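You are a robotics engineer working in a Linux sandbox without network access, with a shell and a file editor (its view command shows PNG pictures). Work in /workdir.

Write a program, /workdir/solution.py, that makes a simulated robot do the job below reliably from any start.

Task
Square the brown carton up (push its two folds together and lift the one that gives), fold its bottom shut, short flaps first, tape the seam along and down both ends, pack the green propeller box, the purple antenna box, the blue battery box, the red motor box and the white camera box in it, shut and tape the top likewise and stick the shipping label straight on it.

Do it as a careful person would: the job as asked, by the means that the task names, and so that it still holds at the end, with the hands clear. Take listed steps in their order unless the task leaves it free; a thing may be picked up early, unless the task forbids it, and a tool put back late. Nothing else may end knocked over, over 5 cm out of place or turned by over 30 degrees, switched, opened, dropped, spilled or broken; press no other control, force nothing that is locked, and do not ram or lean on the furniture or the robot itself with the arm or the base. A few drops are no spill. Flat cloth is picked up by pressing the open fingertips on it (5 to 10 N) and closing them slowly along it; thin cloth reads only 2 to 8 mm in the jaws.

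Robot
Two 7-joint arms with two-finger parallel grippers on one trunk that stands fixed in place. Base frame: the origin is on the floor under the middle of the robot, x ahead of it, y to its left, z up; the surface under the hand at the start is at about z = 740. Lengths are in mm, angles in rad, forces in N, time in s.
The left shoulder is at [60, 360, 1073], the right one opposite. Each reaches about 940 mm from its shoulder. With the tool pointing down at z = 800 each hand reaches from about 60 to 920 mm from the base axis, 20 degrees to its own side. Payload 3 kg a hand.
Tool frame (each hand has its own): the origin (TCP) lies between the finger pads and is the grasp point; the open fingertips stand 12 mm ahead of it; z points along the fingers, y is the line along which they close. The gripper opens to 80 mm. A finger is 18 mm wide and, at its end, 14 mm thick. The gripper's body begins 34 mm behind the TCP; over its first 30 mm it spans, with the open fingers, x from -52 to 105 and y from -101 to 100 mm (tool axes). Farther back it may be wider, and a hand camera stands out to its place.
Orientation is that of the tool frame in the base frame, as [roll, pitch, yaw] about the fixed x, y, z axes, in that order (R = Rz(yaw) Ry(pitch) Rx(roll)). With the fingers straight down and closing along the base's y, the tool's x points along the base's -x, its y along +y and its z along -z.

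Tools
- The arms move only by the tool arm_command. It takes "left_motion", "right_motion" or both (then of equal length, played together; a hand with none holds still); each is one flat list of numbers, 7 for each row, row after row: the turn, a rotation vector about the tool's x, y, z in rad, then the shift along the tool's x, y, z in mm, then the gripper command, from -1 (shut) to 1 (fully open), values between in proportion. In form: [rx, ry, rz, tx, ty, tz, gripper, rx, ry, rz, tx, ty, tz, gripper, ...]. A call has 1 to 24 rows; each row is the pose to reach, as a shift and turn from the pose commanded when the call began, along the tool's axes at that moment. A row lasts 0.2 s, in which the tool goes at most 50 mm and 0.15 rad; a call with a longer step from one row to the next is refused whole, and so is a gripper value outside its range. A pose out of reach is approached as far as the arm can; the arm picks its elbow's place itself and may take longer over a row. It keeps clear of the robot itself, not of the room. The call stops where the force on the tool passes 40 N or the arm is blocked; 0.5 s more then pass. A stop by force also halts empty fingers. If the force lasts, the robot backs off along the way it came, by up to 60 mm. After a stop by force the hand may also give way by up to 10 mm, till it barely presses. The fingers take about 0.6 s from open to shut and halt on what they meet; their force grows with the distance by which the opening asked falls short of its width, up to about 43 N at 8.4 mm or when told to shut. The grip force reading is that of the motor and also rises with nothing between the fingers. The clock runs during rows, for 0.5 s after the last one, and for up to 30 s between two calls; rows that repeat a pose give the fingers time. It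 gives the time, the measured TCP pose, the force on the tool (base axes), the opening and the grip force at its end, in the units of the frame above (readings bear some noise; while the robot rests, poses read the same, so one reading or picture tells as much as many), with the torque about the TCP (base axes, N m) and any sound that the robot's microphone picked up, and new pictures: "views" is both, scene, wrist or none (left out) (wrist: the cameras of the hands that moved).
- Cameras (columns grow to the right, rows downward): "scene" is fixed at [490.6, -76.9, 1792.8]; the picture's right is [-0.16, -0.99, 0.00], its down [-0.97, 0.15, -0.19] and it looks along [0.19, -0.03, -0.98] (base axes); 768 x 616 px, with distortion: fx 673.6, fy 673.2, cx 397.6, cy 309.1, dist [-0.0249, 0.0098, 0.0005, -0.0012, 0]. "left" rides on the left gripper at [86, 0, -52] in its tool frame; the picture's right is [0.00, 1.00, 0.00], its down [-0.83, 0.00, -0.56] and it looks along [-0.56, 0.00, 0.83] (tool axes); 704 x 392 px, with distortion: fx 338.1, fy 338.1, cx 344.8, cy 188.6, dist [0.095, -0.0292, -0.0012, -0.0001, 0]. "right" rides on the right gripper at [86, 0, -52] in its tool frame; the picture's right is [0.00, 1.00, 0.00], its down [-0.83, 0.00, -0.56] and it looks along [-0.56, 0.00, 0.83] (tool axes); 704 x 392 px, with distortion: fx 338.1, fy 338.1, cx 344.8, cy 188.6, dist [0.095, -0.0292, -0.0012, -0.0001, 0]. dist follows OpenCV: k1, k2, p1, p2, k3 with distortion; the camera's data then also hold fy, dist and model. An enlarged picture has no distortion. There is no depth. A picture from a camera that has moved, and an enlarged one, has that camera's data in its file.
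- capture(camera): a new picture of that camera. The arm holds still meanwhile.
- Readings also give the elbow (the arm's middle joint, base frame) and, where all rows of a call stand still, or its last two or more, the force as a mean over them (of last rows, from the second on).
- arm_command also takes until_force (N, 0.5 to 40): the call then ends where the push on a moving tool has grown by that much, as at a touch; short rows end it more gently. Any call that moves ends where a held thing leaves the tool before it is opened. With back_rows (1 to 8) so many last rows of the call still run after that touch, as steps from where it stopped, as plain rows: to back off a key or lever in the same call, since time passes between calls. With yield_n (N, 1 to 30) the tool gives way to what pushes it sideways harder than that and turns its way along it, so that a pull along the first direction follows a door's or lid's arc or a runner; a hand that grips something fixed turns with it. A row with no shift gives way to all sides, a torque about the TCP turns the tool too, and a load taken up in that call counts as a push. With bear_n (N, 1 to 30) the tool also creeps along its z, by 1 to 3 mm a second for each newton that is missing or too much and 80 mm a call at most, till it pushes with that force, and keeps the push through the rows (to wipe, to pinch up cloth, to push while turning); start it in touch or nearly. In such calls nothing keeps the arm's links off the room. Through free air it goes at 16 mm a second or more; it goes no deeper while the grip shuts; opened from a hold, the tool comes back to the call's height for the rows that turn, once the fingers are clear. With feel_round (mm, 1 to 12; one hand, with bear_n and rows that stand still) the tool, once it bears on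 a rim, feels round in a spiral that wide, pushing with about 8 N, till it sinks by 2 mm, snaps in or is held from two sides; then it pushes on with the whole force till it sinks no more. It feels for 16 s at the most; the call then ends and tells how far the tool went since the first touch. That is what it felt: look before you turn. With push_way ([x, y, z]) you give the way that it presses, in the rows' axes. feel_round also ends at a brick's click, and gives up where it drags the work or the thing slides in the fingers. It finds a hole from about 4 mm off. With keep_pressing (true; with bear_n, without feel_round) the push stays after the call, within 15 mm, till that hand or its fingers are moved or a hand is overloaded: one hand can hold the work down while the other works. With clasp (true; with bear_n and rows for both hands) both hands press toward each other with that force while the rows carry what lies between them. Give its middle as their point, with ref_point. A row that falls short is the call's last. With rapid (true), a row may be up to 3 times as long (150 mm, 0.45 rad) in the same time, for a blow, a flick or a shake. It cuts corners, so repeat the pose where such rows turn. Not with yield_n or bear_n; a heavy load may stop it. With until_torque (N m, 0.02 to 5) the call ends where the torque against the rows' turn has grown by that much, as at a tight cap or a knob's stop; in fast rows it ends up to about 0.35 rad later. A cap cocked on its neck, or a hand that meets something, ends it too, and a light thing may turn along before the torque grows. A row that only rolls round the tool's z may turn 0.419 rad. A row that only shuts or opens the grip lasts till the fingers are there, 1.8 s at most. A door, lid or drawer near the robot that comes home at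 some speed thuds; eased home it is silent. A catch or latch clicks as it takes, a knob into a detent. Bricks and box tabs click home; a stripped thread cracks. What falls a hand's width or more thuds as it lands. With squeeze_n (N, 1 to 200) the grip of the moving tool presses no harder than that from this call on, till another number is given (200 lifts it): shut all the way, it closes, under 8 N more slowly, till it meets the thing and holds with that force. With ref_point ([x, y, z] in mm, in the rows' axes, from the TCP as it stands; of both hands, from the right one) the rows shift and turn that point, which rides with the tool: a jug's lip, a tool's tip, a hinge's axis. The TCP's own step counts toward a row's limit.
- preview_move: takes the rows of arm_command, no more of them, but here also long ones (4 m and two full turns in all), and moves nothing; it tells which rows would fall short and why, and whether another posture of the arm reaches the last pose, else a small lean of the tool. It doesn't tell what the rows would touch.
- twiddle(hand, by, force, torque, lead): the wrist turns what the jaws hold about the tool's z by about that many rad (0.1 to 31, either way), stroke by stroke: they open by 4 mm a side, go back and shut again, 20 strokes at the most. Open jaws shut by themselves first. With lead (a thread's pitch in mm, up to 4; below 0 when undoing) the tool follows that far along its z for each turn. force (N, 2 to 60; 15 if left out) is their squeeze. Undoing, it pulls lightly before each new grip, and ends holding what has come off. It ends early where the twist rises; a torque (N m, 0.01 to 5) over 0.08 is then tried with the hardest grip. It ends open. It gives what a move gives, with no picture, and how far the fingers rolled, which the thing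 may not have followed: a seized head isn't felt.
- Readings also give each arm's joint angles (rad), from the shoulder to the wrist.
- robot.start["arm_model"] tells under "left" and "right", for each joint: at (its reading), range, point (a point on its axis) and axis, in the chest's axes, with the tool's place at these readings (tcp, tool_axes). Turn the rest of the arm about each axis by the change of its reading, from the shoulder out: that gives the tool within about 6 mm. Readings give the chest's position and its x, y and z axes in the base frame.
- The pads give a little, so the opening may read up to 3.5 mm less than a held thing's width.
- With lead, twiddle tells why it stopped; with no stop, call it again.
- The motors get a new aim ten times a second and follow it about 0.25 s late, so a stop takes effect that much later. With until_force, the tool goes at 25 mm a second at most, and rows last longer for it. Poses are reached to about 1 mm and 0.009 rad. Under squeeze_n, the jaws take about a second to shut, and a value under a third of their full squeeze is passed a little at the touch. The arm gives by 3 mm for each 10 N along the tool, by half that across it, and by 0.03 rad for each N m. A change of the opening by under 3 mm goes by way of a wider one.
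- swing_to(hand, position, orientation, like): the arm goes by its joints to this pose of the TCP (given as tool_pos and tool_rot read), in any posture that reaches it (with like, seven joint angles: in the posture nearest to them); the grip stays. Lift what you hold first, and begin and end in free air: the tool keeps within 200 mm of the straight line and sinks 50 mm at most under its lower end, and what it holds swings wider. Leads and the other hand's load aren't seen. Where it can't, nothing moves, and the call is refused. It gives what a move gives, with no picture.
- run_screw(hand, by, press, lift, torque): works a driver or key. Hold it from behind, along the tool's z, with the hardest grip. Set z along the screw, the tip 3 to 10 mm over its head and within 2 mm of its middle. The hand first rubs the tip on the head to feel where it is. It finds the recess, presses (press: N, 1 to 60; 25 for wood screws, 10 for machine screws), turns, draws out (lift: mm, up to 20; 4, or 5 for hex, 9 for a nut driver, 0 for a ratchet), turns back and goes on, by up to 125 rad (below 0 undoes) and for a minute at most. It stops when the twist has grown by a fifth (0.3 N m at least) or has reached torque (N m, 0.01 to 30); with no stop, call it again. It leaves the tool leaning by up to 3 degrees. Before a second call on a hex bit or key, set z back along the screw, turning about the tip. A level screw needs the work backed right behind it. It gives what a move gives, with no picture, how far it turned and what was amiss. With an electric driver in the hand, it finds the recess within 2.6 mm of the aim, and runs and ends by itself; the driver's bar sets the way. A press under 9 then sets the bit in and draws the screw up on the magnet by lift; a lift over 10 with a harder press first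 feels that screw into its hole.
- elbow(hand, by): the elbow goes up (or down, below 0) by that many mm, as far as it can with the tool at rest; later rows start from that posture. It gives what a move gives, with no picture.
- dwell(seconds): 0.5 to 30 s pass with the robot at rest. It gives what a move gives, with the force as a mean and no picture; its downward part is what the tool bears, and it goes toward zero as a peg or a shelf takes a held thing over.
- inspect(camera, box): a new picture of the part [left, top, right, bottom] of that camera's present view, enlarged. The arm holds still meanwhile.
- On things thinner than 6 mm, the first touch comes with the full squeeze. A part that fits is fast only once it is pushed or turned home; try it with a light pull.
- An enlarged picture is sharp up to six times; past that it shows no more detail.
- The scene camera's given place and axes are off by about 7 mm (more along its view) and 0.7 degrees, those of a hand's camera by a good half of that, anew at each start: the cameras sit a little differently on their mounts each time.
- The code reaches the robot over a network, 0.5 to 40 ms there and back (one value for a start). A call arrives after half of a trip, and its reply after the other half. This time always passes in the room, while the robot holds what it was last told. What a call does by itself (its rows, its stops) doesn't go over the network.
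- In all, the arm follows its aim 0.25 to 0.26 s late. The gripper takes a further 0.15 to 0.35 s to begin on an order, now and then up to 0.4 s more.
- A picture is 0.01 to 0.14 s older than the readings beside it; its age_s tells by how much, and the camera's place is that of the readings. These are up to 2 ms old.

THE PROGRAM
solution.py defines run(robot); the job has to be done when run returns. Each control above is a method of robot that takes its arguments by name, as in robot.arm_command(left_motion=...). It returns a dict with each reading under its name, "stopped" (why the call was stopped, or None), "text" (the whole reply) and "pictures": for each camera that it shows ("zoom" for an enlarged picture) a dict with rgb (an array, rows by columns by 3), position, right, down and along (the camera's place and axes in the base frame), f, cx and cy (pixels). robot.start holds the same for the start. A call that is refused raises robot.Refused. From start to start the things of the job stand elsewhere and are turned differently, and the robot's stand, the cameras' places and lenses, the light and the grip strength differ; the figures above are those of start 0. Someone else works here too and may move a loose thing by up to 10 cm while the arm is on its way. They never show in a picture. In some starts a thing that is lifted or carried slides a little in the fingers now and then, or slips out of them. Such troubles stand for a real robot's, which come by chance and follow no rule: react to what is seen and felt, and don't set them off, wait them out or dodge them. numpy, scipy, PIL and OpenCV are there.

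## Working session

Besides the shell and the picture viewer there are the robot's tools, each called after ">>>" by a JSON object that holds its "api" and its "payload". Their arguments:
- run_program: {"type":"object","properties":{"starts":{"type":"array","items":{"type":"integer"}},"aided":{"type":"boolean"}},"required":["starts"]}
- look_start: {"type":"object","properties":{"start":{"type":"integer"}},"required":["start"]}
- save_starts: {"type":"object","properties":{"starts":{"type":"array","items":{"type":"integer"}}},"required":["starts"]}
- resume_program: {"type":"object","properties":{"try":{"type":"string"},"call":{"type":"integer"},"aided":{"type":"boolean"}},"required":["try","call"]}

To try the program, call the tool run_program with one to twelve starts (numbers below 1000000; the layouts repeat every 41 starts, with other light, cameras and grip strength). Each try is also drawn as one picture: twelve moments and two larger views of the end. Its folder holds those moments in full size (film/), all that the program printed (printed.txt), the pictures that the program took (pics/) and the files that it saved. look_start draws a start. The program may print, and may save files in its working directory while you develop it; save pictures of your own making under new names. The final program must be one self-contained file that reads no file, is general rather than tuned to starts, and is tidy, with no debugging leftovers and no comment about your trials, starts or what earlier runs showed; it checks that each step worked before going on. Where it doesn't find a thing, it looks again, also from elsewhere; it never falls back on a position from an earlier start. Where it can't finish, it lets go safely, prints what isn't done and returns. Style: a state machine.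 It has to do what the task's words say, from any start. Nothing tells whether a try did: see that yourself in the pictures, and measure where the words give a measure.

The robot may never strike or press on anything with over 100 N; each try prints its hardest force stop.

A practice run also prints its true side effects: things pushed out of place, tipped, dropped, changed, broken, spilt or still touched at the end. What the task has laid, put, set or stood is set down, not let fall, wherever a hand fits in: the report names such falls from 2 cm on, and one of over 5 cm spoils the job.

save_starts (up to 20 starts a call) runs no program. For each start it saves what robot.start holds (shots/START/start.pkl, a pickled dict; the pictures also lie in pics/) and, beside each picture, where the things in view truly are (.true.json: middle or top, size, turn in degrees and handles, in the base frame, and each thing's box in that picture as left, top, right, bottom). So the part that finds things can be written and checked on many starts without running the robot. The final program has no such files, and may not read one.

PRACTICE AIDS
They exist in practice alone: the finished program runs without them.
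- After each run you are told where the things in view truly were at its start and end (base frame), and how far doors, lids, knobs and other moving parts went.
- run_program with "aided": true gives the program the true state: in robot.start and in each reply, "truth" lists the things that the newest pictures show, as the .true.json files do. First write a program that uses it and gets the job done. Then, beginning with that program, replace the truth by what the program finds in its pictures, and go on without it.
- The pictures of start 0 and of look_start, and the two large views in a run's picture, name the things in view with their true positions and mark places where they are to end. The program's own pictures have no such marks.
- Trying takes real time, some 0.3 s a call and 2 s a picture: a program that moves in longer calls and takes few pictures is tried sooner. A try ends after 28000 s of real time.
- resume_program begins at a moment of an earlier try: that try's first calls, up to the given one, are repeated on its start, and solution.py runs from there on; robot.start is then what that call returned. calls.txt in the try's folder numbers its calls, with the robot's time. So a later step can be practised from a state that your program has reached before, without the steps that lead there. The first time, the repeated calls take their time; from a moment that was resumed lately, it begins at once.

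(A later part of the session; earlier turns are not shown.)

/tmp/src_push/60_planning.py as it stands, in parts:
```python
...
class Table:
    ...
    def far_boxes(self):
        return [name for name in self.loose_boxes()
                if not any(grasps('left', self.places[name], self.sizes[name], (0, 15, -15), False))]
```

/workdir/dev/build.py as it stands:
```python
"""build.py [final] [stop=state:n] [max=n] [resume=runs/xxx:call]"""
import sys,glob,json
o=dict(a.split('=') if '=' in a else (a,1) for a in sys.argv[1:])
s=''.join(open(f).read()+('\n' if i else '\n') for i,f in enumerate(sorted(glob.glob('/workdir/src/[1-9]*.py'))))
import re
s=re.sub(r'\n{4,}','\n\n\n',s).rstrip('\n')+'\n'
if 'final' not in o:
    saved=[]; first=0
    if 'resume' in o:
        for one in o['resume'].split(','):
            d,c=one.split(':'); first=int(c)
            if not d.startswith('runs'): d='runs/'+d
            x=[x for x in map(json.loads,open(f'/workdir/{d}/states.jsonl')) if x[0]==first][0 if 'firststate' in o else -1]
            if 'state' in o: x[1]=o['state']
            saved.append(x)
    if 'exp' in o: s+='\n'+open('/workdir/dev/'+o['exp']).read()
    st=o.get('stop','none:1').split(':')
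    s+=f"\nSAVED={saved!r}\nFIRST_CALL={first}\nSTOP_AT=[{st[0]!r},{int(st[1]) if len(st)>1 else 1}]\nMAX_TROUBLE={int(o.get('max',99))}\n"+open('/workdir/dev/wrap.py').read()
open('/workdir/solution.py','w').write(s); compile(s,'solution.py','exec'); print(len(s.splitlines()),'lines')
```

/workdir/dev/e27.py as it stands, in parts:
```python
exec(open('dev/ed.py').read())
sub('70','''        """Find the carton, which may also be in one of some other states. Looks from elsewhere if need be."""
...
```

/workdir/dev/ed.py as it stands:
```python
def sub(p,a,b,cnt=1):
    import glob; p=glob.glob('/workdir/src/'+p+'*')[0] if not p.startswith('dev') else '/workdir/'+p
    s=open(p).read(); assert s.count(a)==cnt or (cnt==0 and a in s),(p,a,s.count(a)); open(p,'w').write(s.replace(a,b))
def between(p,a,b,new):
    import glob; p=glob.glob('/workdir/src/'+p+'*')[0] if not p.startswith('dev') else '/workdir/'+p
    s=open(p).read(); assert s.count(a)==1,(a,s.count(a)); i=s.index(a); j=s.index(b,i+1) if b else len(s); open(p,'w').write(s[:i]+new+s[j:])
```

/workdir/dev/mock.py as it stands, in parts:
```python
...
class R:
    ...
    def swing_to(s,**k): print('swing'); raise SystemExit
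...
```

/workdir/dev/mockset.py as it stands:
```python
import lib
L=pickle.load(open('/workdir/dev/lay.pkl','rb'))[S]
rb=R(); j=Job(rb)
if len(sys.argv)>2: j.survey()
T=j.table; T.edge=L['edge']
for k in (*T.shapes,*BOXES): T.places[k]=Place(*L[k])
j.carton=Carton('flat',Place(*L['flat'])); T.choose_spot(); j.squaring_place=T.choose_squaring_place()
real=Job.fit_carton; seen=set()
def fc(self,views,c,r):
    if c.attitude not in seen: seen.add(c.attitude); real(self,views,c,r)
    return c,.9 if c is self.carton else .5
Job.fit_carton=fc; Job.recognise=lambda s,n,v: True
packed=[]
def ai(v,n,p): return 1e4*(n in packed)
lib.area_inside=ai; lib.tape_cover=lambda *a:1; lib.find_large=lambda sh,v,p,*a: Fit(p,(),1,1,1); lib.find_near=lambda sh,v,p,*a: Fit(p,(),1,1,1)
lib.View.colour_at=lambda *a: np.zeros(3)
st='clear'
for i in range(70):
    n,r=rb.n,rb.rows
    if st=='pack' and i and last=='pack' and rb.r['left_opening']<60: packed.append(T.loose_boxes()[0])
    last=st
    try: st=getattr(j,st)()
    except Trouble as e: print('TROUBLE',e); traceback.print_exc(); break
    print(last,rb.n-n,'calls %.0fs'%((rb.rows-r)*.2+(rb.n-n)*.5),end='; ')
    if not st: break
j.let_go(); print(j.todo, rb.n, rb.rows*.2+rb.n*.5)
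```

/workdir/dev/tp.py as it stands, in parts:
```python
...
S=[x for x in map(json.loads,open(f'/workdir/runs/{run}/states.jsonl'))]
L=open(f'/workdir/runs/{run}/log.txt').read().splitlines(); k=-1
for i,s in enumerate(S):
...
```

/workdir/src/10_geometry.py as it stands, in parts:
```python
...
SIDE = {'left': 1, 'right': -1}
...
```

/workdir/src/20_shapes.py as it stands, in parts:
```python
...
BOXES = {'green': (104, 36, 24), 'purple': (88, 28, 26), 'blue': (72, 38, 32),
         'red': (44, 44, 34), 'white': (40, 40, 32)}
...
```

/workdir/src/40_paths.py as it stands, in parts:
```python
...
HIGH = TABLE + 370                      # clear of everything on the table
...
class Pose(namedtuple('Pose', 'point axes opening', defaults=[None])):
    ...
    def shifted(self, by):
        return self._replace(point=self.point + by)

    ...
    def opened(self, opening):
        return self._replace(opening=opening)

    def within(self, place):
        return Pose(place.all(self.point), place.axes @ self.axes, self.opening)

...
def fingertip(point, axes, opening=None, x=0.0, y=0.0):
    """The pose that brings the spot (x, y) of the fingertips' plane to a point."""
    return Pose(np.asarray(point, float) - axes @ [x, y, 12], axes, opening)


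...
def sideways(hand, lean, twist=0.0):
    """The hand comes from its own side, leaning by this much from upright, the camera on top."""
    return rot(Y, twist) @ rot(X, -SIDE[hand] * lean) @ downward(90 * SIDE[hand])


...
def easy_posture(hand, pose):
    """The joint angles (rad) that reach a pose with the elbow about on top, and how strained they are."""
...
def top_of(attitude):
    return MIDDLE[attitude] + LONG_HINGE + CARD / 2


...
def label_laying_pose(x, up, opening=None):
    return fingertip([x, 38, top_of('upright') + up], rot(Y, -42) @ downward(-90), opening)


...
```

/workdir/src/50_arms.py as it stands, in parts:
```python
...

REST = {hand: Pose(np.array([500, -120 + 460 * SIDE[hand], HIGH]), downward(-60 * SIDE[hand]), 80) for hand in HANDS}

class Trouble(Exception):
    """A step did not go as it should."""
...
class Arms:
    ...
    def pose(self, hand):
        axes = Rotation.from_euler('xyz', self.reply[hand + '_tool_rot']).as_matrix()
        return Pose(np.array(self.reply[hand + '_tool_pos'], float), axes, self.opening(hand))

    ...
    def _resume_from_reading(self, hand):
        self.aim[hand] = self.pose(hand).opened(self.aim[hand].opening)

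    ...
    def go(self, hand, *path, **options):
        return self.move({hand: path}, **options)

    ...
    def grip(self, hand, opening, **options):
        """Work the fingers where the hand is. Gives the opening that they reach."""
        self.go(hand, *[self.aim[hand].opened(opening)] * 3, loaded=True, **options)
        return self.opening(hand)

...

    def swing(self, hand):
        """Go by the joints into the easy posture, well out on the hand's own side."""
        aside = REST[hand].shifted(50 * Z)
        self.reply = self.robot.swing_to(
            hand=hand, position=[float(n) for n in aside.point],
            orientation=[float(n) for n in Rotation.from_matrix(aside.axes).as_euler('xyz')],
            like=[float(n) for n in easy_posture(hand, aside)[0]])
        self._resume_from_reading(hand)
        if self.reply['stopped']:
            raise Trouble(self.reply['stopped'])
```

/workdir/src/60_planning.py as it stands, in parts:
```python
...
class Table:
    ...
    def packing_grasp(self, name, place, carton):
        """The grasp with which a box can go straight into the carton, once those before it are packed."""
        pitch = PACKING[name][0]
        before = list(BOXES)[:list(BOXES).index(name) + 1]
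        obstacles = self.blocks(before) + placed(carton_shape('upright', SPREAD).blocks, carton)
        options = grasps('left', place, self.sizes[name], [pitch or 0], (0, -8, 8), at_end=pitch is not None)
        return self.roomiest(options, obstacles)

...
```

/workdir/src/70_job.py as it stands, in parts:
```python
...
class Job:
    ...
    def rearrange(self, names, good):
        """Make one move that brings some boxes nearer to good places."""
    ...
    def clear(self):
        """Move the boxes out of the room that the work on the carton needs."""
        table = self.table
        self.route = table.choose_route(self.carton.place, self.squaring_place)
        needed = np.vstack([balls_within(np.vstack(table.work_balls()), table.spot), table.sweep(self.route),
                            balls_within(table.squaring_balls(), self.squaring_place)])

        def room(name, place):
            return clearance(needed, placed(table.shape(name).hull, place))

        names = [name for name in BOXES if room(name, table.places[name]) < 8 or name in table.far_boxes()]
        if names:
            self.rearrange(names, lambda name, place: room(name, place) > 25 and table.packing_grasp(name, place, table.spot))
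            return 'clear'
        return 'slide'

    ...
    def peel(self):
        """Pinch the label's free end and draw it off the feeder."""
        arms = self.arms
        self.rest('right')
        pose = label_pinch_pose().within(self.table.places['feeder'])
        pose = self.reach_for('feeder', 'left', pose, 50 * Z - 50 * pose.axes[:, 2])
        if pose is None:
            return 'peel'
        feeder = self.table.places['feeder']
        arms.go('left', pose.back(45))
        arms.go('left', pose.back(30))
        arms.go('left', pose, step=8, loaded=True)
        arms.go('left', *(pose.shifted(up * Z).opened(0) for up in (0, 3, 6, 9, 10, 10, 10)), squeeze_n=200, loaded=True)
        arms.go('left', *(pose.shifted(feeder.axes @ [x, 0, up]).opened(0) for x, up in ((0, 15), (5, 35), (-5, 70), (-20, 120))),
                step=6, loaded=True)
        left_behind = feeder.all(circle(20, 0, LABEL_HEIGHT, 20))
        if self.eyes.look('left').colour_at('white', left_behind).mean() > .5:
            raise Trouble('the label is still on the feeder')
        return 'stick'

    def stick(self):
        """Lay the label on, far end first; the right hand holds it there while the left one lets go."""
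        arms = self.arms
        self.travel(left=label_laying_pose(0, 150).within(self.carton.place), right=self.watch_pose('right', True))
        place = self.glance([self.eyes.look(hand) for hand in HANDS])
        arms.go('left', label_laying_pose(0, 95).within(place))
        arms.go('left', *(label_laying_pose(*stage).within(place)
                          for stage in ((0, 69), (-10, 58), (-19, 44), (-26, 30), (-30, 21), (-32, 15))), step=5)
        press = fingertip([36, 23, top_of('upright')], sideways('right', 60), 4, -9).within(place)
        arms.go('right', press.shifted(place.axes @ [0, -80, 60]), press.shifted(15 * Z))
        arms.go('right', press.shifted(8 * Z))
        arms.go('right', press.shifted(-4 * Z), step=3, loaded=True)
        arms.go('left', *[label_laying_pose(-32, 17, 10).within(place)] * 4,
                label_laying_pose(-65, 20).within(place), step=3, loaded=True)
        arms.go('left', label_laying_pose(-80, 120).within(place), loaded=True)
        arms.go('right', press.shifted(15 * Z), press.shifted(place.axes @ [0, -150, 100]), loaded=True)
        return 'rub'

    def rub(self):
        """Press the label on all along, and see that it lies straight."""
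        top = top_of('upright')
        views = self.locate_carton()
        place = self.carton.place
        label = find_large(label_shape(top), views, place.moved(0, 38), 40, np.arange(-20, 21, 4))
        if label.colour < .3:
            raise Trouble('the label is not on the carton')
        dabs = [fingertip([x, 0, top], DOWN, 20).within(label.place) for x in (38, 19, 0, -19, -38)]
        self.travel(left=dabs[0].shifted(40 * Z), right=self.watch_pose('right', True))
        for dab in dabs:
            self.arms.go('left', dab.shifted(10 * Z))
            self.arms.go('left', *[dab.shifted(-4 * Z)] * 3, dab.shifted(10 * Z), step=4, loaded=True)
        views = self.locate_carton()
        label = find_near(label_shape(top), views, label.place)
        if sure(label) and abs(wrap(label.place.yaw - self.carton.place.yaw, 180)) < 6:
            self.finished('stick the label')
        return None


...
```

```bash
cd /workdir; export OMP_NUM_THREADS=1; cat > /tmp/e.py <<'E'
exec(open('dev/ed.py').read())
sub('50',"[500, -120 + 460 * SIDE[hand], HIGH]","[500, -50 + 530 * SIDE[hand], HIGH]")
between('50','    def swing(',None,'''    def swing(self, hand):
        """Go by the joints into the easy posture, well out on the hand's own side, if there is a way."""
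        for shift in ((0, 0, 50), (120, -100 * SIDE[hand], 120)):
            aside = REST[hand].shifted(shift)
            try:
                self.reply = self.robot.swing_to(
                    hand=hand, position=[float(n) for n in aside.point],
                    orientation=[float(n) for n in Rotation.from_matrix(aside.axes).as_euler('xyz')],
                    like=[float(n) for n in easy_posture(hand, aside)[0]])
            except self.robot.Refused:
                continue
            self._resume_from_reading(hand)
            if self.reply['stopped']:
                raise Trouble(self.reply['stopped'])
            return
''')
sub('70',"""        names = [name for name in BOXES if room(name, table.places[name]) < 8 or name in table.far_boxes()]
        if names:
            self.rearrange(names, lambda name, place: room(name, place) > 25 and table.packing_grasp(name, place, table.spot))
            return 'clear'
""","""        def good(name, place, margin=25):
            return room(name, place) > margin and table.packing_grasp(name, place, table.spot)

        names = [name for name in BOXES if not good(name, table.places[name], 8)]
        if names:
            self.rearrange(names, good)
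            return 'clear'
""")
sub('70',"Move the boxes out of the room that the work on the carton needs.","Move the boxes out of the room that the work on the carton needs, to places from which they can be packed.")
sub('70',"""        arms.go('left', *(pose.shifted(up * Z).opened(0) for up in (0, 3, 6, 9, 10, 10, 10)), squeeze_n=200, loaded=True)
""","""        arms.go('left', pose.shifted(5 * Z), loaded=True)
        arms.go('left', *(pose.shifted(up * Z).opened(0) for up in (5, 6, 8, 9, 10, 10, 10)), squeeze_n=200, loaded=True)
""")
sub('70',"press = fingertip([36, 23, top_of('upright')], sideways('right', 60), 4, -9).within(place)","press = fingertip([42, 18, top_of('upright')], sideways('right', 51), 4, -9).within(place)")
sub('70',"""        arms.go('left', label_laying_pose(-80, 120).within(place), loaded=True)
""","""        leaving = label_laying_pose(-80, 120).within(place)
        arms.go('left', leaving, leaving.shifted([50, 200, 50]), loaded=True)
""")
sub('70',"""        if label.colour < .3:
            raise Trouble('the label is not on the carton')
""","""        if label.colour < .3:
            self.arms.grip('left', 0)
            return 'stick'
""")
E
python /tmp/e.py; grep -B2 'left the tool' runs/*/log.txt | grep -v 'TROUBLE\|^--' | sed -E 's/ q\[[^]]*\]//g; s/, /,/g; s/runs\///; s/\/log.txt//' | cut -c1-210 | tail -50
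```

```text
054_start13-249 t480  pack:2013 | L [710.1,155.6,822.4] F[0.1,0.6,-0.6] o34.8
054_start13-250 t482  pack:2016>travel:1509>travel:1227>rise:1200 | L [712.2,155.9,1041.7] F[0.1,0.1,-1.2] o34.8
054_start13:251 t484  pack:2016>travel:1509>travel:1232 | L [677.0,65.5,1040.5] F[-0.7,-0.7,-0.3] o0.0 TEXT heard: thud STOP stopped in row 9 (left hand): the held thing left the tool; the commanded pose is now
054_start13-320 t611  pack:2012>pick_up:1602 | L [742.6,188.6,768.3] F[-0.2,-0.3,0.5] o52.1
054_start13-321 t613  pack:2012>pick_up:1604>grip:1189 | L [742.7,188.6,768.3] F[0.0,0.1,0.5] o26.9
054_start13:322 t615  pack:2013 | L [741.0,191.0,827.3] F[0.3,0.2,0.4] o0.0 STOP stopped in row 3 (left hand): the held thing left the tool; the commanded pose is now the measured one
054_start17-127 t230  take_gun:1896 | (l F[-0.0,2.0,16.0]) | R [501.0,-580.0,1114.3] F[0.0,0.2,-4.7] o22.1
054_start17-STATE tape call 127 t 230
054_start17:128 t233  tape:1921 | (l F[-3.0,0.0,9.0]) | R [616.1,-337.8,1154.2] F[0.5,0.6,-0.6] o0.0 TEXT heard: thud //  STOP stopped in row 13 (right hand): the held thing left the tool; the commanded pose is
054_start25-266 t488  pack:2013 | L [468.0,182.9,834.5] F[0.2,0.7,0.4] o39.1
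054_start25-267 t489  pack:2016>travel:1509>travel:1227>rise:1200 | L [467.3,179.4,1039.7] F[0.2,0.5,0.0] o39.7
054_start25:268 t491  pack:2016>travel:1509>travel:1232 | L [475.7,129.3,1039.9] F[0.4,-0.8,0.7] o7.3 TEXT heard: thud //  STOP stopped in row 5 (left hand): the held thing left the tool; the commanded pose is 
```

```bash
cd /workdir; export OMP_NUM_THREADS=1; python dev/mock.py 21 2>&1 | tail -12 | cut -c1-900; python dev/build.py max=3
```

```text
clear 15 calls 24s; clear 15 calls 26s; clear 14 calls 21s; clear 14 calls 20s; clear 14 calls 21s; clear 0 calls 0s; slide 11 calls 26s; slide 2 calls 2s; square 11 calls 29s; assess 2 calls 3s; stand 8 calls 17s; assess 2 calls 3s; fold_shorts 7 calls 20s; turn 9 calls 18s; turn 0 calls 0s; fold_longs 14 calls 26s; take_gun 7 calls 14s; tape 27 calls 56s; put_gun 5 calls 10s; check_tape 3 calls 9s; flip 10 calls 20s; assess 2 calls 2s; spread 8 calls 15s; pack 17 calls 34s; pack 16 calls 30s; pack 15 calls 25s; pack 15 calls 27s; pack 16 calls 29s; pack 3 calls 7s; fold_shorts 8 calls 18s; fold_longs 25 calls 51s; take_gun 7 calls 13s; tape 27 calls 56s; put_gun 5 calls 10s; check_tape 3 calls 8s; peel 10 calls 18s; stick 10 calls 23s; rub 16 calls 29s; [] 399 770.9
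2237 lines
```

>>> {"api": "run_program", "payload": {"starts": [2,20,36,28,33,39,7,15], "aided": true}}

```text
start 2: the program ran to its end; ended at 399 s after 217 calls; force stops 0; side effects: none; picture: runs/069_start2/film.png
truly, at the start (base frame, mm): brown carton middle [524.0, -166.0, 742.0], turned -117.0 degrees; green propeller box middle [529.0, 105.0, 752.0], turned -103.0 degrees; brown carton inside top [485.0, -146.0, 818.0], turned -117.0 degrees; purple antenna box middle [655.0, 175.0, 753.0], turned 75.0 degrees; blue battery box middle [669.0, -17.0, 756.0], turned 168.0 degrees; red motor box middle [644.0, 85.0, 757.0], turned -74.0 degrees; white camera box middle [483.0, 177.0, 756.0], turned 177.0 degrees; shipping label middle [748.0, 70.0, 815.0], turned -90.0 degrees; brown carton left top flap middle [614.0, -178.0, 748.0], turned to 0.0 degrees (shut 90.0, open 0.0); brown carton front top flap middle [603.0, -206.0, 742.0], turned to 0.0 degrees (shut 90.0, open 0.0); brown carton left wall middle [538.0, -139.0, 748.0], turned to 2.0 degrees (shut 90.0, open 0.0); folded orange t-shirt middle [635.0, 353.0, 792.0], turned -90.0 degrees; brown carton back top flap middle [535.0, -340.0, 751.0], turned to 0.0 degrees (shut 90.0, open 0.0); brown carton left bottom flap middle [462.0, -100.0, 748.0], turned to 0.0 degrees (shut 90.0, open 0.0); folded orange t-shirt middle [635.0, 348.0, 771.0], turned -89.0 degrees; brown carton back wall middle [456.0, -299.0, 751.0], turned to 178.0 degrees (shut 90.0, open 0.0)
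truly, at the end (base frame, mm): brown carton middle [479.0, -71.0, 866.0], turned -149.0 degrees; green propeller box middle [529.0, 105.0, 752.0], turned -103.0 degrees; brown carton inside top [518.0, -137.0, 911.0], turned -149.0 degrees; purple antenna box middle [408.0, 262.0, 753.0], turned 89.0 degrees; blue battery box middle [669.0, -17.0, 756.0], turned 168.0 degrees; red motor box middle [644.0, 85.0, 757.0], turned -74.0 degrees; white camera box middle [483.0, 179.0, 756.0], turned 177.0 degrees; shipping label middle [748.0, 70.0, 815.0], turned -90.0 degrees; brown carton right bottom flap middle [457.0, -176.0, 911.0], turned to 93.0 degrees (shut 90.0, open 0.0); brown carton back bottom flap middle [532.0, -174.0, 917.0], turned to 90.3 degrees (shut 90.0, open 0.0); brown carton front bottom flap middle [498.0, -104.0, 917.0], turned to 90.4 degrees (shut 90.0, open 0.0); brown carton right wall middle [423.0, -194.0, 866.0], turned to 87.4 degrees (shut 90.0, open 0.0); brown carton left bottom flap middle [574.0, -103.0, 911.0], turned to 94.1 degrees (shut 90.0, open 0.0); brown carton back wall middle [552.0, -207.0, 866.0], turned to 92.6 degrees (shut 90.0, open 0.0); brown carton left wall middle [607.0, -85.0, 866.0], turned to 87.4 degrees (shut 90.0, open 0.0); brown carton right top flap middle [423.0, -194.0, 782.0], turned to -0.0 degrees (shut 90.0, open 0.0)
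truly, parts that move: brown carton left top flap turns from 90 (shut) to 0 (open) degrees: 0 at the start, 0 to 0 on the way, 0 at the end; brown carton front top flap turns from 90 (shut) to 0 (open) degrees: 0 at the start, -1.6 to 2.4 on the way, -0.6 at the end; brown carton left wall turns from 90 (shut) to 0 (open) degrees: 2 at the start, 2 to 104.8 on the way, 87.4 at the end; brown carton back top flap turns from 90 (shut) to 0 (open) degrees: 0 at the start, -2.4 to 2.1 on the way, 1.6 at the end; brown carton left bottom flap turns from 90 (shut) to 0 (open) degrees: 0 at the start, 0 to 172 on the way, 94.1 at the end; brown carton back wall turns from 90 (shut) to 0 (open) degrees: 178 at the start, 75.2 to 178 on the way, 92.6 at the end; brown carton right top flap turns from 90 (shut) to 0 (open) degrees: -0 at the start, -0 to -0 on the way, -0 at the end; brown carton right wall turns from 90 (shut) to 0 (open) degrees: 2 at the start, 2 to 104.8 on the way, 87.4 at the end
tape: stopped in row 3 (right hand): the held thing left the tool; the commanded pose is now the measured one
take_gun: the gun thing is not to be seen
while letting go: the left hand fell 81 mm short
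fold_longs: the left hand fell 81 mm short
while letting go: the left hand fell 51 mm short
dev stop: fold_longs the left hand fell 51 mm short call 217
end t 399 calls 217

start 20: the program ran to its end; ended at 1049 s after 547 calls; force stops 0; side effects: green propeller box was let fall 2 cm into its place; picture: runs/069_start20/film.png
truly, at the start (base frame, mm): brown carton middle [690.0, -152.0, 742.0], turned -92.0 degrees; green propeller box middle [804.0, 122.0, 752.0], turned -178.0 degrees; brown carton inside top [646.0, -150.0, 818.0], turned -92.0 degrees; purple antenna box middle [680.0, 88.0, 753.0], turned -83.0 degrees; blue battery box middle [771.0, 11.0, 756.0], turned -92.0 degrees; red motor box middle [563.0, 6.0, 757.0], turned 91.0 degrees; white camera box middle [669.0, 180.0, 756.0], turned 171.0 degrees; shipping label middle [873.0, 104.0, 815.0], turned -83.0 degrees; brown carton back wall middle [684.0, -302.0, 751.0], turned to 178.0 degrees (shut 90.0, open 0.0); brown carton back bottom flap middle [595.0, -298.0, 751.0], turned to 0.0 degrees (shut 90.0, open 0.0); folded orange t-shirt middle [785.0, 353.0, 792.0], turned -90.0 degrees; brown carton front bottom flap middle [601.0, -148.0, 742.0], turned to 0.0 degrees (shut 90.0, open 0.0); brown carton back top flap middle [773.0, -305.0, 751.0], turned to 0.0 degrees (shut 90.0, open 0.0); brown carton left bottom flap middle [606.0, -118.0, 748.0], turned to 0.0 degrees (shut 90.0, open 0.0); brown carton left wall middle [691.0, -122.0, 748.0], turned to 2.0 degrees (shut 90.0, open 0.0); folded orange t-shirt middle [785.0, 348.0, 771.0], turned -89.0 degrees
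truly, at the end (base frame, mm): brown carton middle [519.0, -109.0, 792.0], turned 25.0 degrees; shipping label middle [545.0, -143.0, 845.0], turned -65.0 degrees; folded orange t-shirt middle [785.0, 353.0, 792.0], turned -90.0 degrees
truly, parts that move: brown carton back wall turns from 90 (shut) to 0 (open) degrees: 178 at the start, 74.7 to 178 on the way, 92.6 at the end; brown carton back bottom flap turns from 90 (shut) to 0 (open) degrees: 0 at the start, -0.1 to 90.4 on the way, 90 at the end; brown carton front bottom flap turns from 90 (shut) to 0 (open) degrees: 0 at the start, 0 to 90.4 on the way, 90 at the end; brown carton back top flap turns from 90 (shut) to 0 (open) degrees: 0 at the start, -90.9 to 90.4 on the way, 90 at the end; brown carton left bottom flap turns from 90 (shut) to 0 (open) degrees: 0 at the start, 0 to 172 on the way, 89.7 at the end; brown carton left wall turns from 90 (shut) to 0 (open) degrees: 2 at the start, 2 to 105.3 on the way, 87.4 at the end; brown carton front top flap turns from 90 (shut) to 0 (open) degrees: 0 at the start, -91.3 to 90.3 on the way, 90.3 at the end; brown carton right bottom flap turns from 90 (shut) to 0 (open) degrees: -0 at the start, -0 to 172 on the way, 89.7 at the end
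pack: stopped in row 6 (left hand): the arm was blocked (forearm on something outside); the commanded pose is now the measured one
pack: the fingers shut to 0 mm instead of 36 mm
fold_longs: the left hand fell 53 mm short
The job is done.
end t 1049 calls 547

start 36: the program ran to its end; ended at 820 s after 415 calls; force stops 0; side effects: order back top is still touched; green propeller box was let fall 2 cm into its place; purple antenna box was let fall 2 cm into its place; picture: runs/069_start36/film.png
truly, at the start (base frame, mm): brown carton middle [578.0, -248.0, 742.0], turned -100.0 degrees; green propeller box middle [650.0, -68.0, 752.0], turned 1.0 degrees; brown carton inside top [534.0, -240.0, 818.0], turned -100.0 degrees; purple antenna box middle [509.0, 56.0, 753.0], turned -69.0 degrees; blue battery box middle [776.0, 61.0, 756.0], turned -94.0 degrees; red motor box middle [495.0, -44.0, 757.0], turned -112.0 degrees; white camera box middle [571.0, -34.0, 756.0], turned 56.0 degrees; shipping label middle [755.0, -51.0, 815.0], turned -84.0 degrees; brown carton back bottom flap middle [466.0, -381.0, 751.0], turned to 0.0 degrees (shut 90.0, open 0.0); brown carton front bottom flap middle [491.0, -233.0, 742.0], turned to 0.0 degrees (shut 90.0, open 0.0); brown carton back wall middle [553.0, -396.0, 751.0], turned to 178.0 degrees (shut 90.0, open 0.0); brown carton left bottom flap middle [500.0, -204.0, 748.0], turned to 0.0 degrees (shut 90.0, open 0.0); brown carton left wall middle [583.0, -218.0, 748.0], turned to 2.0 degrees (shut 90.0, open 0.0); brown carton back top flap middle [641.0, -411.0, 751.0], turned to 0.0 degrees (shut 90.0, open 0.0); folded orange t-shirt middle [635.0, 253.0, 792.0], turned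 -90.0 degrees; brown carton front top flap middle [666.0, -263.0, 742.0], turned to 0.0 degrees (shut 90.0, open 0.0)
truly, at the end (base frame, mm): brown carton middle [468.0, -171.0, 792.0], turned 32.0 degrees; blue battery box middle [504.0, -198.0, 789.0], turned -59.0 degrees; shipping label middle [755.0, -51.0, 815.0], turned -84.0 degrees; brown carton right top flap middle [570.0, -199.0, 839.0], turned to 89.7 degrees (shut 90.0, open 0.0); brown carton right wall middle [602.0, -178.0, 792.0], turned to 87.4 degrees (shut 90.0, open 0.0); brown carton back top flap middle [534.0, -265.0, 843.0], turned to 90.0 degrees (shut 90.0, open 0.0); brown carton back wall middle [554.0, -298.0, 792.0], turned to 92.6 degrees (shut 90.0, open 0.0); brown carton front top flap middle [474.0, -181.0, 879.0], turned to 18.5 degrees (shut 90.0, open 0.0); brown carton left top flap middle [452.0, -269.0, 839.0], turned to 89.7 degrees (shut 90.0, open 0.0); brown carton left bottom flap middle [452.0, -269.0, 745.0], turned to 89.7 degrees (shut 90.0, open 0.0); brown carton left wall middle [420.0, -291.0, 792.0], turned to 87.4 degrees (shut 90.0, open 0.0); label feeder middle [787.0, -47.0, 777.0], turned -84.0 degrees; carton leaflet middle [910.0, -343.0, 873.0], turned -87.0 degrees; red tape gun middle [636.0, -657.0, 769.0], turned 8.0 degrees
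truly, parts that move: brown carton back bottom flap turns from 90 (shut) to 0 (open) degrees: 0 at the start, -0.3 to 90.4 on the way, 90 at the end; brown carton front bottom flap turns from 90 (shut) to 0 (open) degrees: 0 at the start, 0 to 90.4 on the way, 90 at the end; brown carton back wall turns from 90 (shut) to 0 (open) degrees: 178 at the start, 74.2 to 178 on the way, 92.6 at the end; brown carton left bottom flap turns from 90 (shut) to 0 (open) degrees: 0 at the start, 0 to 172 on the way, 89.7 at the end; brown carton left wall turns from 90 (shut) to 0 (open) degrees: 2 at the start, 2 to 105.8 on the way, 87.4 at the end; brown carton back top flap turns from 90 (shut) to 0 (open) degrees: 0 at the start, -118.7 to 90.1 on the way, 90 at the end; brown carton front top flap turns from 90 (shut) to 0 (open) degrees: 0 at the start, -116.4 to 90 on the way, 18.5 at the end; brown carton right wall turns from 90 (shut) to 0 (open) degrees: 2 at the start, 2 to 105.8 on the way, 87.4 at the end
fold_longs: the left hand fell 53 mm short
flip: the left hand fell 28 mm short
spread: the right hand fell 30 mm short
dev stop: fold_longs the left hand fell 67 mm short call 415
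end t 820 calls 415

start 28: the program ran to its end; ended at 997 s after 532 calls; force stops 0; side effects: order gun is still touched; green propeller box was let fall 2 cm into its place; purple antenna box was let fall 2 cm into its place; picture: runs/069_start28/film.png
truly, at the start (base frame, mm): brown carton middle [711.0, -168.0, 742.0], turned -89.0 degrees; green propeller box middle [508.0, 73.0, 752.0], turned -146.0 degrees; brown carton inside top [667.0, -169.0, 818.0], turned -89.0 degrees; purple antenna box middle [576.0, 198.0, 753.0], turned -83.0 degrees; blue battery box middle [698.0, 67.0, 756.0], turned 141.0 degrees; red motor box middle [604.0, 4.0, 757.0], turned 118.0 degrees; white camera box middle [790.0, 227.0, 756.0], turned 113.0 degrees; shipping label middle [801.0, 124.0, 815.0], turned -91.0 degrees; brown carton front bottom flap middle [622.0, -170.0, 742.0], turned to 0.0 degrees (shut 90.0, open 0.0); brown carton left bottom flap middle [626.0, -140.0, 748.0], turned to 0.0 degrees (shut 90.0, open 0.0); brown carton back bottom flap middle [626.0, -320.0, 751.0], turned to 0.0 degrees (shut 90.0, open 0.0); folded orange t-shirt middle [685.0, 403.0, 792.0], turned -90.0 degrees; folded orange t-shirt middle [685.0, 398.0, 771.0], turned -89.0 degrees; brown carton left wall middle [710.0, -138.0, 748.0], turned to 2.0 degrees (shut 90.0, open 0.0); brown carton back wall middle [714.0, -318.0, 751.0], turned to 178.0 degrees (shut 90.0, open 0.0); brown carton left top flap middle [795.0, -136.0, 748.0], turned to 0.0 degrees (shut 90.0, open 0.0)
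truly, at the end (base frame, mm): brown carton middle [485.0, -52.0, 792.0], turned 33.0 degrees; shipping label middle [801.0, 124.0, 815.0], turned -91.0 degrees; brown carton left top flap middle [470.0, -152.0, 839.0], turned to 89.7 degrees (shut 90.0, open 0.0); red tape gun middle [586.0, -77.0, 998.0], turned -150.0 degrees; brown carton front top flap middle [506.0, -84.0, 843.0], turned to 90.0 degrees (shut 90.0, open 0.0); brown carton back top flap middle [551.0, -147.0, 843.0], turned to 90.0 degrees (shut 90.0, open 0.0); brown carton back wall middle [572.0, -179.0, 792.0], turned to 92.0 degrees (shut 90.0, open 0.0); brown carton right top flap middle [587.0, -80.0, 839.0], turned to 89.7 degrees (shut 90.0, open 0.0); brown carton right wall middle [618.0, -58.0, 792.0], turned to 88.0 degrees (shut 90.0, open 0.0); label feeder middle [834.0, 123.0, 777.0], turned -91.0 degrees
truly, parts that move: brown carton front bottom flap turns from 90 (shut) to 0 (open) degrees: 0 at the start, -1.5 to 90.6 on the way, 90 at the end; brown carton left bottom flap turns from 90 (shut) to 0 (open) degrees: 0 at the start, 0 to 172 on the way, 89.7 at the end; brown carton back bottom flap turns from 90 (shut) to 0 (open) degrees: 0 at the start, -1.4 to 90.6 on the way, 90 at the end; brown carton left wall turns from 90 (shut) to 0 (open) degrees: 2 at the start, 2 to 105.6 on the way, 88 at the end; brown carton back wall turns from 90 (shut) to 0 (open) degrees: 178 at the start, 74.4 to 178 on the way, 92 at the end; brown carton left top flap turns from 90 (shut) to 0 (open) degrees: 0 at the start, 0 to 91.1 on the way, 89.7 at the end; brown carton right bottom flap turns from 90 (shut) to 0 (open) degrees: -0 at the start, -0 to 172 on the way, 89.7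 at the end; brown carton right wall turns from 90 (shut) to 0 (open) degrees: 2 at the start, 2 to 105.6 on the way, 88 at the end
tape: the left hand fell 111 mm short
pack: stopped in row 9 (left hand): the held thing left the tool; the commanded pose is now the measured one
fold_longs: the left hand fell 58 mm short
dev stop: tape the left hand fell 111 mm short call 532
end t 997 calls 532

start 33: the program ran to its end; ended at 750 s after 385 calls; force stops 0; side effects: green propeller box was let fall 2 cm into its place; picture: runs/069_start33/film.png
truly, at the start (base frame, mm): brown carton middle [602.0, -234.0, 742.0], turned -158.0 degrees; green propeller box middle [635.0, 177.0, 752.0], turned 89.0 degrees; brown carton inside top [586.0, -193.0, 818.0], turned -158.0 degrees; purple antenna box middle [480.0, 182.0, 753.0], turned 94.0 degrees; blue battery box middle [591.0, 31.0, 756.0], turned -100.0 degrees; red motor box middle [473.0, 22.0, 757.0], turned -66.0 degrees; white camera box middle [453.0, 107.0, 756.0], turned 144.0 degrees; shipping label middle [773.0, 105.0, 815.0], turned -105.0 degrees; brown carton front top flap middle [635.0, -317.0, 742.0], turned to 0.0 degrees (shut 90.0, open 0.0); brown carton left top flap middle [662.0, -302.0, 748.0], turned to 0.0 degrees (shut 90.0, open 0.0); brown carton back top flap middle [496.0, -372.0, 751.0], turned to 0.0 degrees (shut 90.0, open 0.0); brown carton left wall middle [630.0, -223.0, 748.0], turned to 2.0 degrees (shut 90.0, open 0.0); brown carton back wall middle [463.0, -290.0, 751.0], turned to 178.0 degrees (shut 90.0, open 0.0); brown carton left bottom flap middle [599.0, -144.0, 748.0], turned to 0.0 degrees (shut 90.0, open 0.0); brown carton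 front bottom flap middle [569.0, -152.0, 742.0], turned to 0.0 degrees (shut 90.0, open 0.0); folded orange t-shirt middle [635.0, 353.0, 792.0], turned -90.0 degrees
truly, at the end (base frame, mm): brown carton middle [492.0, -132.0, 792.0], turned 25.0 degrees; green propeller box middle [537.0, -222.0, 759.0], turned -66.0 degrees; brown carton inside top [524.0, -201.0, 748.0], turned 25.0 degrees; purple antenna box middle [406.0, 201.0, 753.0], turned 90.0 degrees; blue battery box middle [607.0, 25.0, 756.0], turned -90.0 degrees; red motor box middle [383.0, 49.0, 757.0], turned -45.0 degrees; white camera box middle [453.0, 107.0, 756.0], turned 144.0 degrees; shipping label middle [773.0, 105.0, 815.0], turned -105.0 degrees; brown carton back top flap middle [577.0, -301.0, 856.0], turned to -70.3 degrees (shut 90.0, open 0.0); brown carton left top flap middle [430.0, -245.0, 877.0], turned to 0.0 degrees (shut 90.0, open 0.0); brown carton back wall middle [562.0, -268.0, 792.0], turned to 92.6 degrees (shut 90.0, open 0.0); brown carton left wall middle [430.0, -245.0, 792.0], turned to 87.4 degrees (shut 90.0, open 0.0); brown carton right top flap middle [624.0, -155.0, 877.0], turned to 0.0 degrees (shut 90.0, open 0.0); brown carton front top flap middle [477.0, -99.0, 855.0], turned to -71.7 degrees (shut 90.0, open 0.0); brown carton back bottom flap middle [546.0, -234.0, 742.0], turned to 90.0 degrees (shut 90.0, open 0.0); brown carton left bottom flap middle [464.0, -227.0, 746.0], turned to 90.0 degrees (shut 90.0, open 0.0)
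truly, parts that move: brown carton front top flap turns from 90 (shut) to 0 (open) degrees: 0 at the start, -88 to 0.6 on the way, -71.7 at the end; brown carton left top flap turns from 90 (shut) to 0 (open) degrees: 0 at the start, 0 to 0 on the way, 0 at the end; brown carton back top flap turns from 90 (shut) to 0 (open) degrees: 0 at the start, -89.9 to 4.1 on the way, -70.3 at the end; brown carton left wall turns from 90 (shut) to 0 (open) degrees: 2 at the start, 2 to 105.1 on the way, 87.4 at the end; brown carton back wall turns from 90 (shut) to 0 (open) degrees: 178 at the start, 74.9 to 178 on the way, 92.6 at the end; brown carton left bottom flap turns from 90 (shut) to 0 (open) degrees: 0 at the start, 0 to 172 on the way, 90 at the end; brown carton front bottom flap turns from 90 (shut) to 0 (open) degrees: 0 at the start, 0 to 90.4 on the way, 90.3 at the end; brown carton right top flap turns from 90 (shut) to 0 (open) degrees: -0 at the start, -0 to -0 on the way, 0 at the end
pack: the left hand fell 170 mm short
pack: the left hand fell 181 mm short
pack: the left hand fell 179 mm short
dev stop: pack the left hand fell 159 mm short call 385
end t 750 calls 385

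start 39: the program ran to its end; ended at 941 s after 486 calls; force stops 0; side effects: order back top is still touched; picture: runs/069_start39/film.png
truly, at the start (base frame, mm): brown carton middle [563.0, -178.0, 742.0], turned -87.0 degrees; green propeller box middle [547.0, 46.0, 752.0], turned 76.0 degrees; brown carton inside top [519.0, -180.0, 818.0], turned -87.0 degrees; purple antenna box middle [724.0, 121.0, 753.0], turned 120.0 degrees; blue battery box middle [714.0, 3.0, 756.0], turned -103.0 degrees; red motor box middle [795.0, -121.0, 757.0], turned -123.0 degrees; white camera box middle [569.0, 125.0, 756.0], turned 158.0 degrees; shipping label middle [798.0, 10.0, 815.0], turned -89.0 degrees; brown carton back wall middle [572.0, -328.0, 751.0], turned to 178.0 degrees (shut 90.0, open 0.0); brown carton back top flap middle [660.0, -322.0, 751.0], turned to 0.0 degrees (shut 90.0, open 0.0); folded orange t-shirt middle [685.0, 303.0, 792.0], turned -90.0 degrees; brown carton back bottom flap middle [483.0, -333.0, 751.0], turned to 0.0 degrees (shut 90.0, open 0.0); brown carton left wall middle [561.0, -148.0, 748.0], turned to 2.0 degrees (shut 90.0, open 0.0); brown carton front top flap middle [652.0, -173.0, 742.0], turned to 0.0 degrees (shut 90.0, open 0.0); brown carton left top flap middle [646.0, -143.0, 748.0], turned to 0.0 degrees (shut 90.0, open 0.0); folded orange t-shirt middle [685.0, 298.0, 771.0], turned -89.0 degrees
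truly, at the end (base frame, mm): brown carton middle [522.0, -104.0, 792.0], turned 26.0 degrees; blue battery box middle [552.0, -142.0, 788.0], turned -62.0 degrees; shipping label middle [798.0, 10.0, 815.0], turned -89.0 degrees; brown carton right top flap middle [621.0, -143.0, 839.0], turned to 89.7 degrees (shut 90.0, open 0.0); brown carton back top flap middle [579.0, -205.0, 843.0], turned to 90.0 degrees (shut 90.0, open 0.0); brown carton right wall middle [655.0, -125.0, 792.0], turned to 87.4 degrees (shut 90.0, open 0.0); brown carton back wall middle [596.0, -239.0, 792.0], turned to 92.6 degrees (shut 90.0, open 0.0); brown carton front top flap middle [539.0, -139.0, 843.0], turned to 89.9 degrees (shut 90.0, open 0.0); brown carton left top flap middle [496.0, -201.0, 839.0], turned to 89.7 degrees (shut 90.0, open 0.0); brown carton left bottom flap middle [496.0, -201.0, 745.0], turned to 89.7 degrees (shut 90.0, open 0.0); brown carton left wall middle [463.0, -219.0, 792.0], turned to 87.4 degrees (shut 90.0, open 0.0); label feeder middle [831.0, 10.0, 777.0], turned -89.0 degrees; carton leaflet middle [957.0, -350.0, 873.0], turned -88.0 degrees; red tape gun middle [631.0, -540.0, 769.0], turned -4.0 degrees
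truly, parts that move: brown carton back wall turns from 90 (shut) to 0 (open) degrees: 178 at the start, 76.7 to 178 on the way, 92.6 at the end; brown carton back top flap turns from 90 (shut) to 0 (open) degrees: 0 at the start, -90.3 to 90.3 on the way, 90 at the end; brown carton back bottom flap turns from 90 (shut) to 0 (open) degrees: 0 at the start, -0.6 to 90.4 on the way, 90 at the end; brown carton left wall turns from 90 (shut) to 0 (open) degrees: 2 at the start, 2 to 103.3 on the way, 87.4 at the end; brown carton front top flap turns from 90 (shut) to 0 (open) degrees: 0 at the start, -89.2 to 90.3 on the way, 89.9 at the end; brown carton left top flap turns from 90 (shut) to 0 (open) degrees: 0 at the start, 0 to 90.7 on the way, 89.7 at the end; brown carton right wall turns from 90 (shut) to 0 (open) degrees: 2 at the start, 2 to 103.3 on the way, 87.4 at the end; brown carton right bottom flap turns from 90 (shut) to 0 (open) degrees: -0 at the start, -0 to 172 on the way, 89.7 at the end
clear: stopped in row 3 (left hand): the held thing left the tool; the commanded pose is now the measured one
fold_longs: the left hand fell 59 mm short
tape: the left hand fell 111 mm short
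dev stop: fold_longs the left hand fell 48 mm short call 486
end t 941 calls 486

start 7: the program ran to its end; ended at 514 s after 260 calls; force stops 0; side effects: order front top is still touched; picture: runs/069_start7/film.png
truly, at the start (base frame, mm): brown carton middle [640.0, -178.0, 742.0], turned -64.0 degrees; green propeller box middle [668.0, 95.0, 752.0], turned -103.0 degrees; brown carton inside top [600.0, -198.0, 818.0], turned -64.0 degrees; purple antenna box middle [592.0, 2.0, 753.0], turned -171.0 degrees; blue battery box middle [745.0, 3.0, 756.0], turned 24.0 degrees; red motor box middle [721.0, 168.0, 757.0], turned -92.0 degrees; white camera box middle [544.0, 145.0, 756.0], turned -69.0 degrees; shipping label middle [879.0, 62.0, 815.0], turned -87.0 degrees; brown carton back bottom flap middle [626.0, -352.0, 751.0], turned to 0.0 degrees (shut 90.0, open 0.0); folded orange t-shirt middle [735.0, 353.0, 792.0], turned -90.0 degrees; brown carton back wall middle [706.0, -313.0, 751.0], turned to 178.0 degrees (shut 90.0, open 0.0); brown carton front bottom flap middle [560.0, -217.0, 742.0], turned to 0.0 degrees (shut 90.0, open 0.0); folded orange t-shirt middle [735.0, 348.0, 771.0], turned -89.0 degrees; brown carton left bottom flap middle [551.0, -188.0, 748.0], turned to 0.0 degrees (shut 90.0, open 0.0); folded orange t-shirt middle [735.0, 354.0, 750.0], turned -91.0 degrees; brown carton left wall middle [627.0, -151.0, 748.0], turned to 2.0 degrees (shut 90.0, open 0.0)
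truly, at the end (base frame, mm): brown carton middle [457.0, -31.0, 792.0], turned 31.0 degrees; green propeller box middle [507.0, 236.0, 752.0], turned -90.0 degrees; brown carton inside top [498.0, -99.0, 753.0], turned 31.0 degrees; purple antenna box middle [631.0, 86.0, 753.0], turned 180.0 degrees; blue battery box middle [733.0, 63.0, 756.0], turned 44.0 degrees; red motor box middle [721.0, 168.0, 757.0], turned -92.0 degrees; white camera box middle [544.0, 145.0, 756.0], turned -69.0 degrees; shipping label middle [879.0, 62.0, 815.0], turned -87.0 degrees; brown carton front top flap middle [442.0, -4.0, 870.0], turned to -40.9 degrees (shut 90.0, open 0.0); brown carton back top flap middle [552.0, -175.0, 884.0], turned to -40.4 degrees (shut 90.0, open 0.0); brown carton left top flap middle [405.0, -145.0, 882.0], turned to 0.0 degrees (shut 90.0, open 0.0); brown carton right top flap middle [588.0, -34.0, 882.0], turned to -0.0 degrees (shut 90.0, open 0.0); brown carton back wall middle [542.0, -159.0, 803.0], turned to 92.6 degrees (shut 90.0, open 0.0); brown carton front bottom flap middle [479.0, -66.0, 744.0], turned to 90.3 degrees (shut 90.0, open 0.0); brown carton left wall middle [408.0, -150.0, 798.0], turned to 87.4 degrees (shut 90.0, open 0.0); brown carton right wall middle [591.0, -40.0, 798.0], turned to 87.4 degrees (shut 90.0, open 0.0)
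truly, parts that move: brown carton back bottom flap turns from 90 (shut) to 0 (open) degrees: 0 at the start, -0.2 to 90.4 on the way, 90.1 at the end; brown carton back wall turns from 90 (shut) to 0 (open) degrees: 178 at the start, 77.9 to 178 on the way, 92.6 at the end; brown carton front bottom flap turns from 90 (shut) to 0 (open) degrees: 0 at the start, 0 to 90.4 on the way, 90.3 at the end; brown carton left bottom flap turns from 90 (shut) to 0 (open) degrees: 0 at the start, 0 to 172 on the way, 92.4 at the end; brown carton left wall turns from 90 (shut) to 0 (open) degrees: 2 at the start, 2 to 102.1 on the way, 87.4 at the end; brown carton right bottom flap turns from 90 (shut) to 0 (open) degrees: -0 at the start, -0 to 172 on the way, 91.8 at the end; brown carton right wall turns from 90 (shut) to 0 (open) degrees: 2 at the start, 2 to 102.1 on the way, 87.4 at the end; brown carton left top flap turns from 90 (shut) to 0 (open) degrees: 0 at the start, 0 to 0 on the way, 0 at the end
spread: the left hand fell 104 mm short
spread: the left hand fell 103 mm short
spread: the right hand fell 103 mm short
dev stop: spread the left hand fell 104 mm short call 260
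end t 514 calls 260

start 15: the program ran to its end; ended at 876 s after 451 calls; force stops 0; side effects: order back top is still touched; green propeller box was let fall 2 cm into its place; picture: runs/069_start15/film.png
truly, at the start (base frame, mm): brown carton middle [661.0, -203.0, 742.0], turned -95.0 degrees; green propeller box middle [698.0, 25.0, 752.0], turned -84.0 degrees; brown carton inside top [616.0, -199.0, 818.0], turned -95.0 degrees; purple antenna box middle [628.0, 113.0, 753.0], turned 33.0 degrees; blue battery box middle [593.0, 12.0, 756.0], turned 12.0 degrees; red motor box middle [501.0, -22.0, 757.0], turned -168.0 degrees; white camera box middle [483.0, 103.0, 756.0], turned -155.0 degrees; shipping label middle [796.0, -1.0, 815.0], turned -89.0 degrees; folded orange t-shirt middle [685.0, 303.0, 792.0], turned -90.0 degrees; folded orange t-shirt middle [685.0, 298.0, 771.0], turned -89.0 degrees; folded orange t-shirt middle [685.0, 304.0, 750.0], turned -91.0 degrees; label feeder middle [829.0, -1.0, 777.0], turned -89.0 degrees; brown carton back bottom flap middle [558.0, -344.0, 751.0], turned to 0.0 degrees (shut 90.0, open 0.0); brown carton front bottom flap middle [572.0, -195.0, 742.0], turned to 0.0 degrees (shut 90.0, open 0.0); brown carton left bottom flap middle [579.0, -165.0, 748.0], turned to 0.0 degrees (shut 90.0, open 0.0); brown carton back wall middle [646.0, -353.0, 751.0], turned to 178.0 degrees (shut 90.0, open 0.0)
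truly, at the end (base frame, mm): brown carton middle [476.0, -114.0, 792.0], turned 33.0 degrees; blue battery box middle [514.0, -140.0, 789.0], turned 116.0 degrees; shipping label middle [796.0, -1.0, 815.0], turned -89.0 degrees; brown carton right top flap middle [579.0, -141.0, 839.0], turned to 89.7 degrees (shut 90.0, open 0.0); brown carton right wall middle [610.0, -120.0, 792.0], turned to 87.4 degrees (shut 90.0, open 0.0); brown carton back top flap middle [544.0, -208.0, 843.0], turned to 90.0 degrees (shut 90.0, open 0.0); brown carton back wall middle [564.0, -240.0, 792.0], turned to 92.6 degrees (shut 90.0, open 0.0); brown carton front top flap middle [483.0, -125.0, 879.0], turned to 19.8 degrees (shut 90.0, open 0.0); brown carton left top flap middle [461.0, -213.0, 839.0], turned to 89.7 degrees (shut 90.0, open 0.0); brown carton left bottom flap middle [461.0, -213.0, 745.0], turned to 89.7 degrees (shut 90.0, open 0.0); brown carton left wall middle [430.0, -235.0, 792.0], turned to 87.4 degrees (shut 90.0, open 0.0); label feeder middle [829.0, -1.0, 777.0], turned -89.0 degrees; carton leaflet middle [964.0, -291.0, 873.0], turned -92.0 degrees; red tape gun middle [677.0, -557.0, 769.0], turned 8.0 degrees
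truly, parts that move: brown carton back bottom flap turns from 90 (shut) to 0 (open) degrees: 0 at the start, -0.4 to 90.4 on the way, 90 at the end; brown carton front bottom flap turns from 90 (shut) to 0 (open) degrees: 0 at the start, 0 to 90.4 on the way, 90.1 at the end; brown carton left bottom flap turns from 90 (shut) to 0 (open) degrees: 0 at the start, 0 to 172 on the way, 89.7 at the end; brown carton back wall turns from 90 (shut) to 0 (open) degrees: 178 at the start, 74.4 to 178 on the way, 92.6 at the end; brown carton right bottom flap turns from 90 (shut) to 0 (open) degrees: -0 at the start, -0 to 172 on the way, 89.7 at the end; brown carton right wall turns from 90 (shut) to 0 (open) degrees: 2 at the start, 2 to 105.6 on the way, 87.4 at the end; brown carton back top flap turns from 90 (shut) to 0 (open) degrees: 0 at the start, -90.4 to 90 on the way, 90 at the end; brown carton left wall turns from 90 (shut) to 0 (open) degrees: 2 at the start, 2 to 105.6 on the way, 87.4 at the end
fold_longs: the left hand fell 41 mm short
fold_longs: the left hand fell 52 mm short
pack: stopped in row 4 (left hand): the held thing left the tool; the commanded pose is now the measured one
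dev stop: fold_longs the left hand fell 71 mm short call 451
end t 876 calls 451
```

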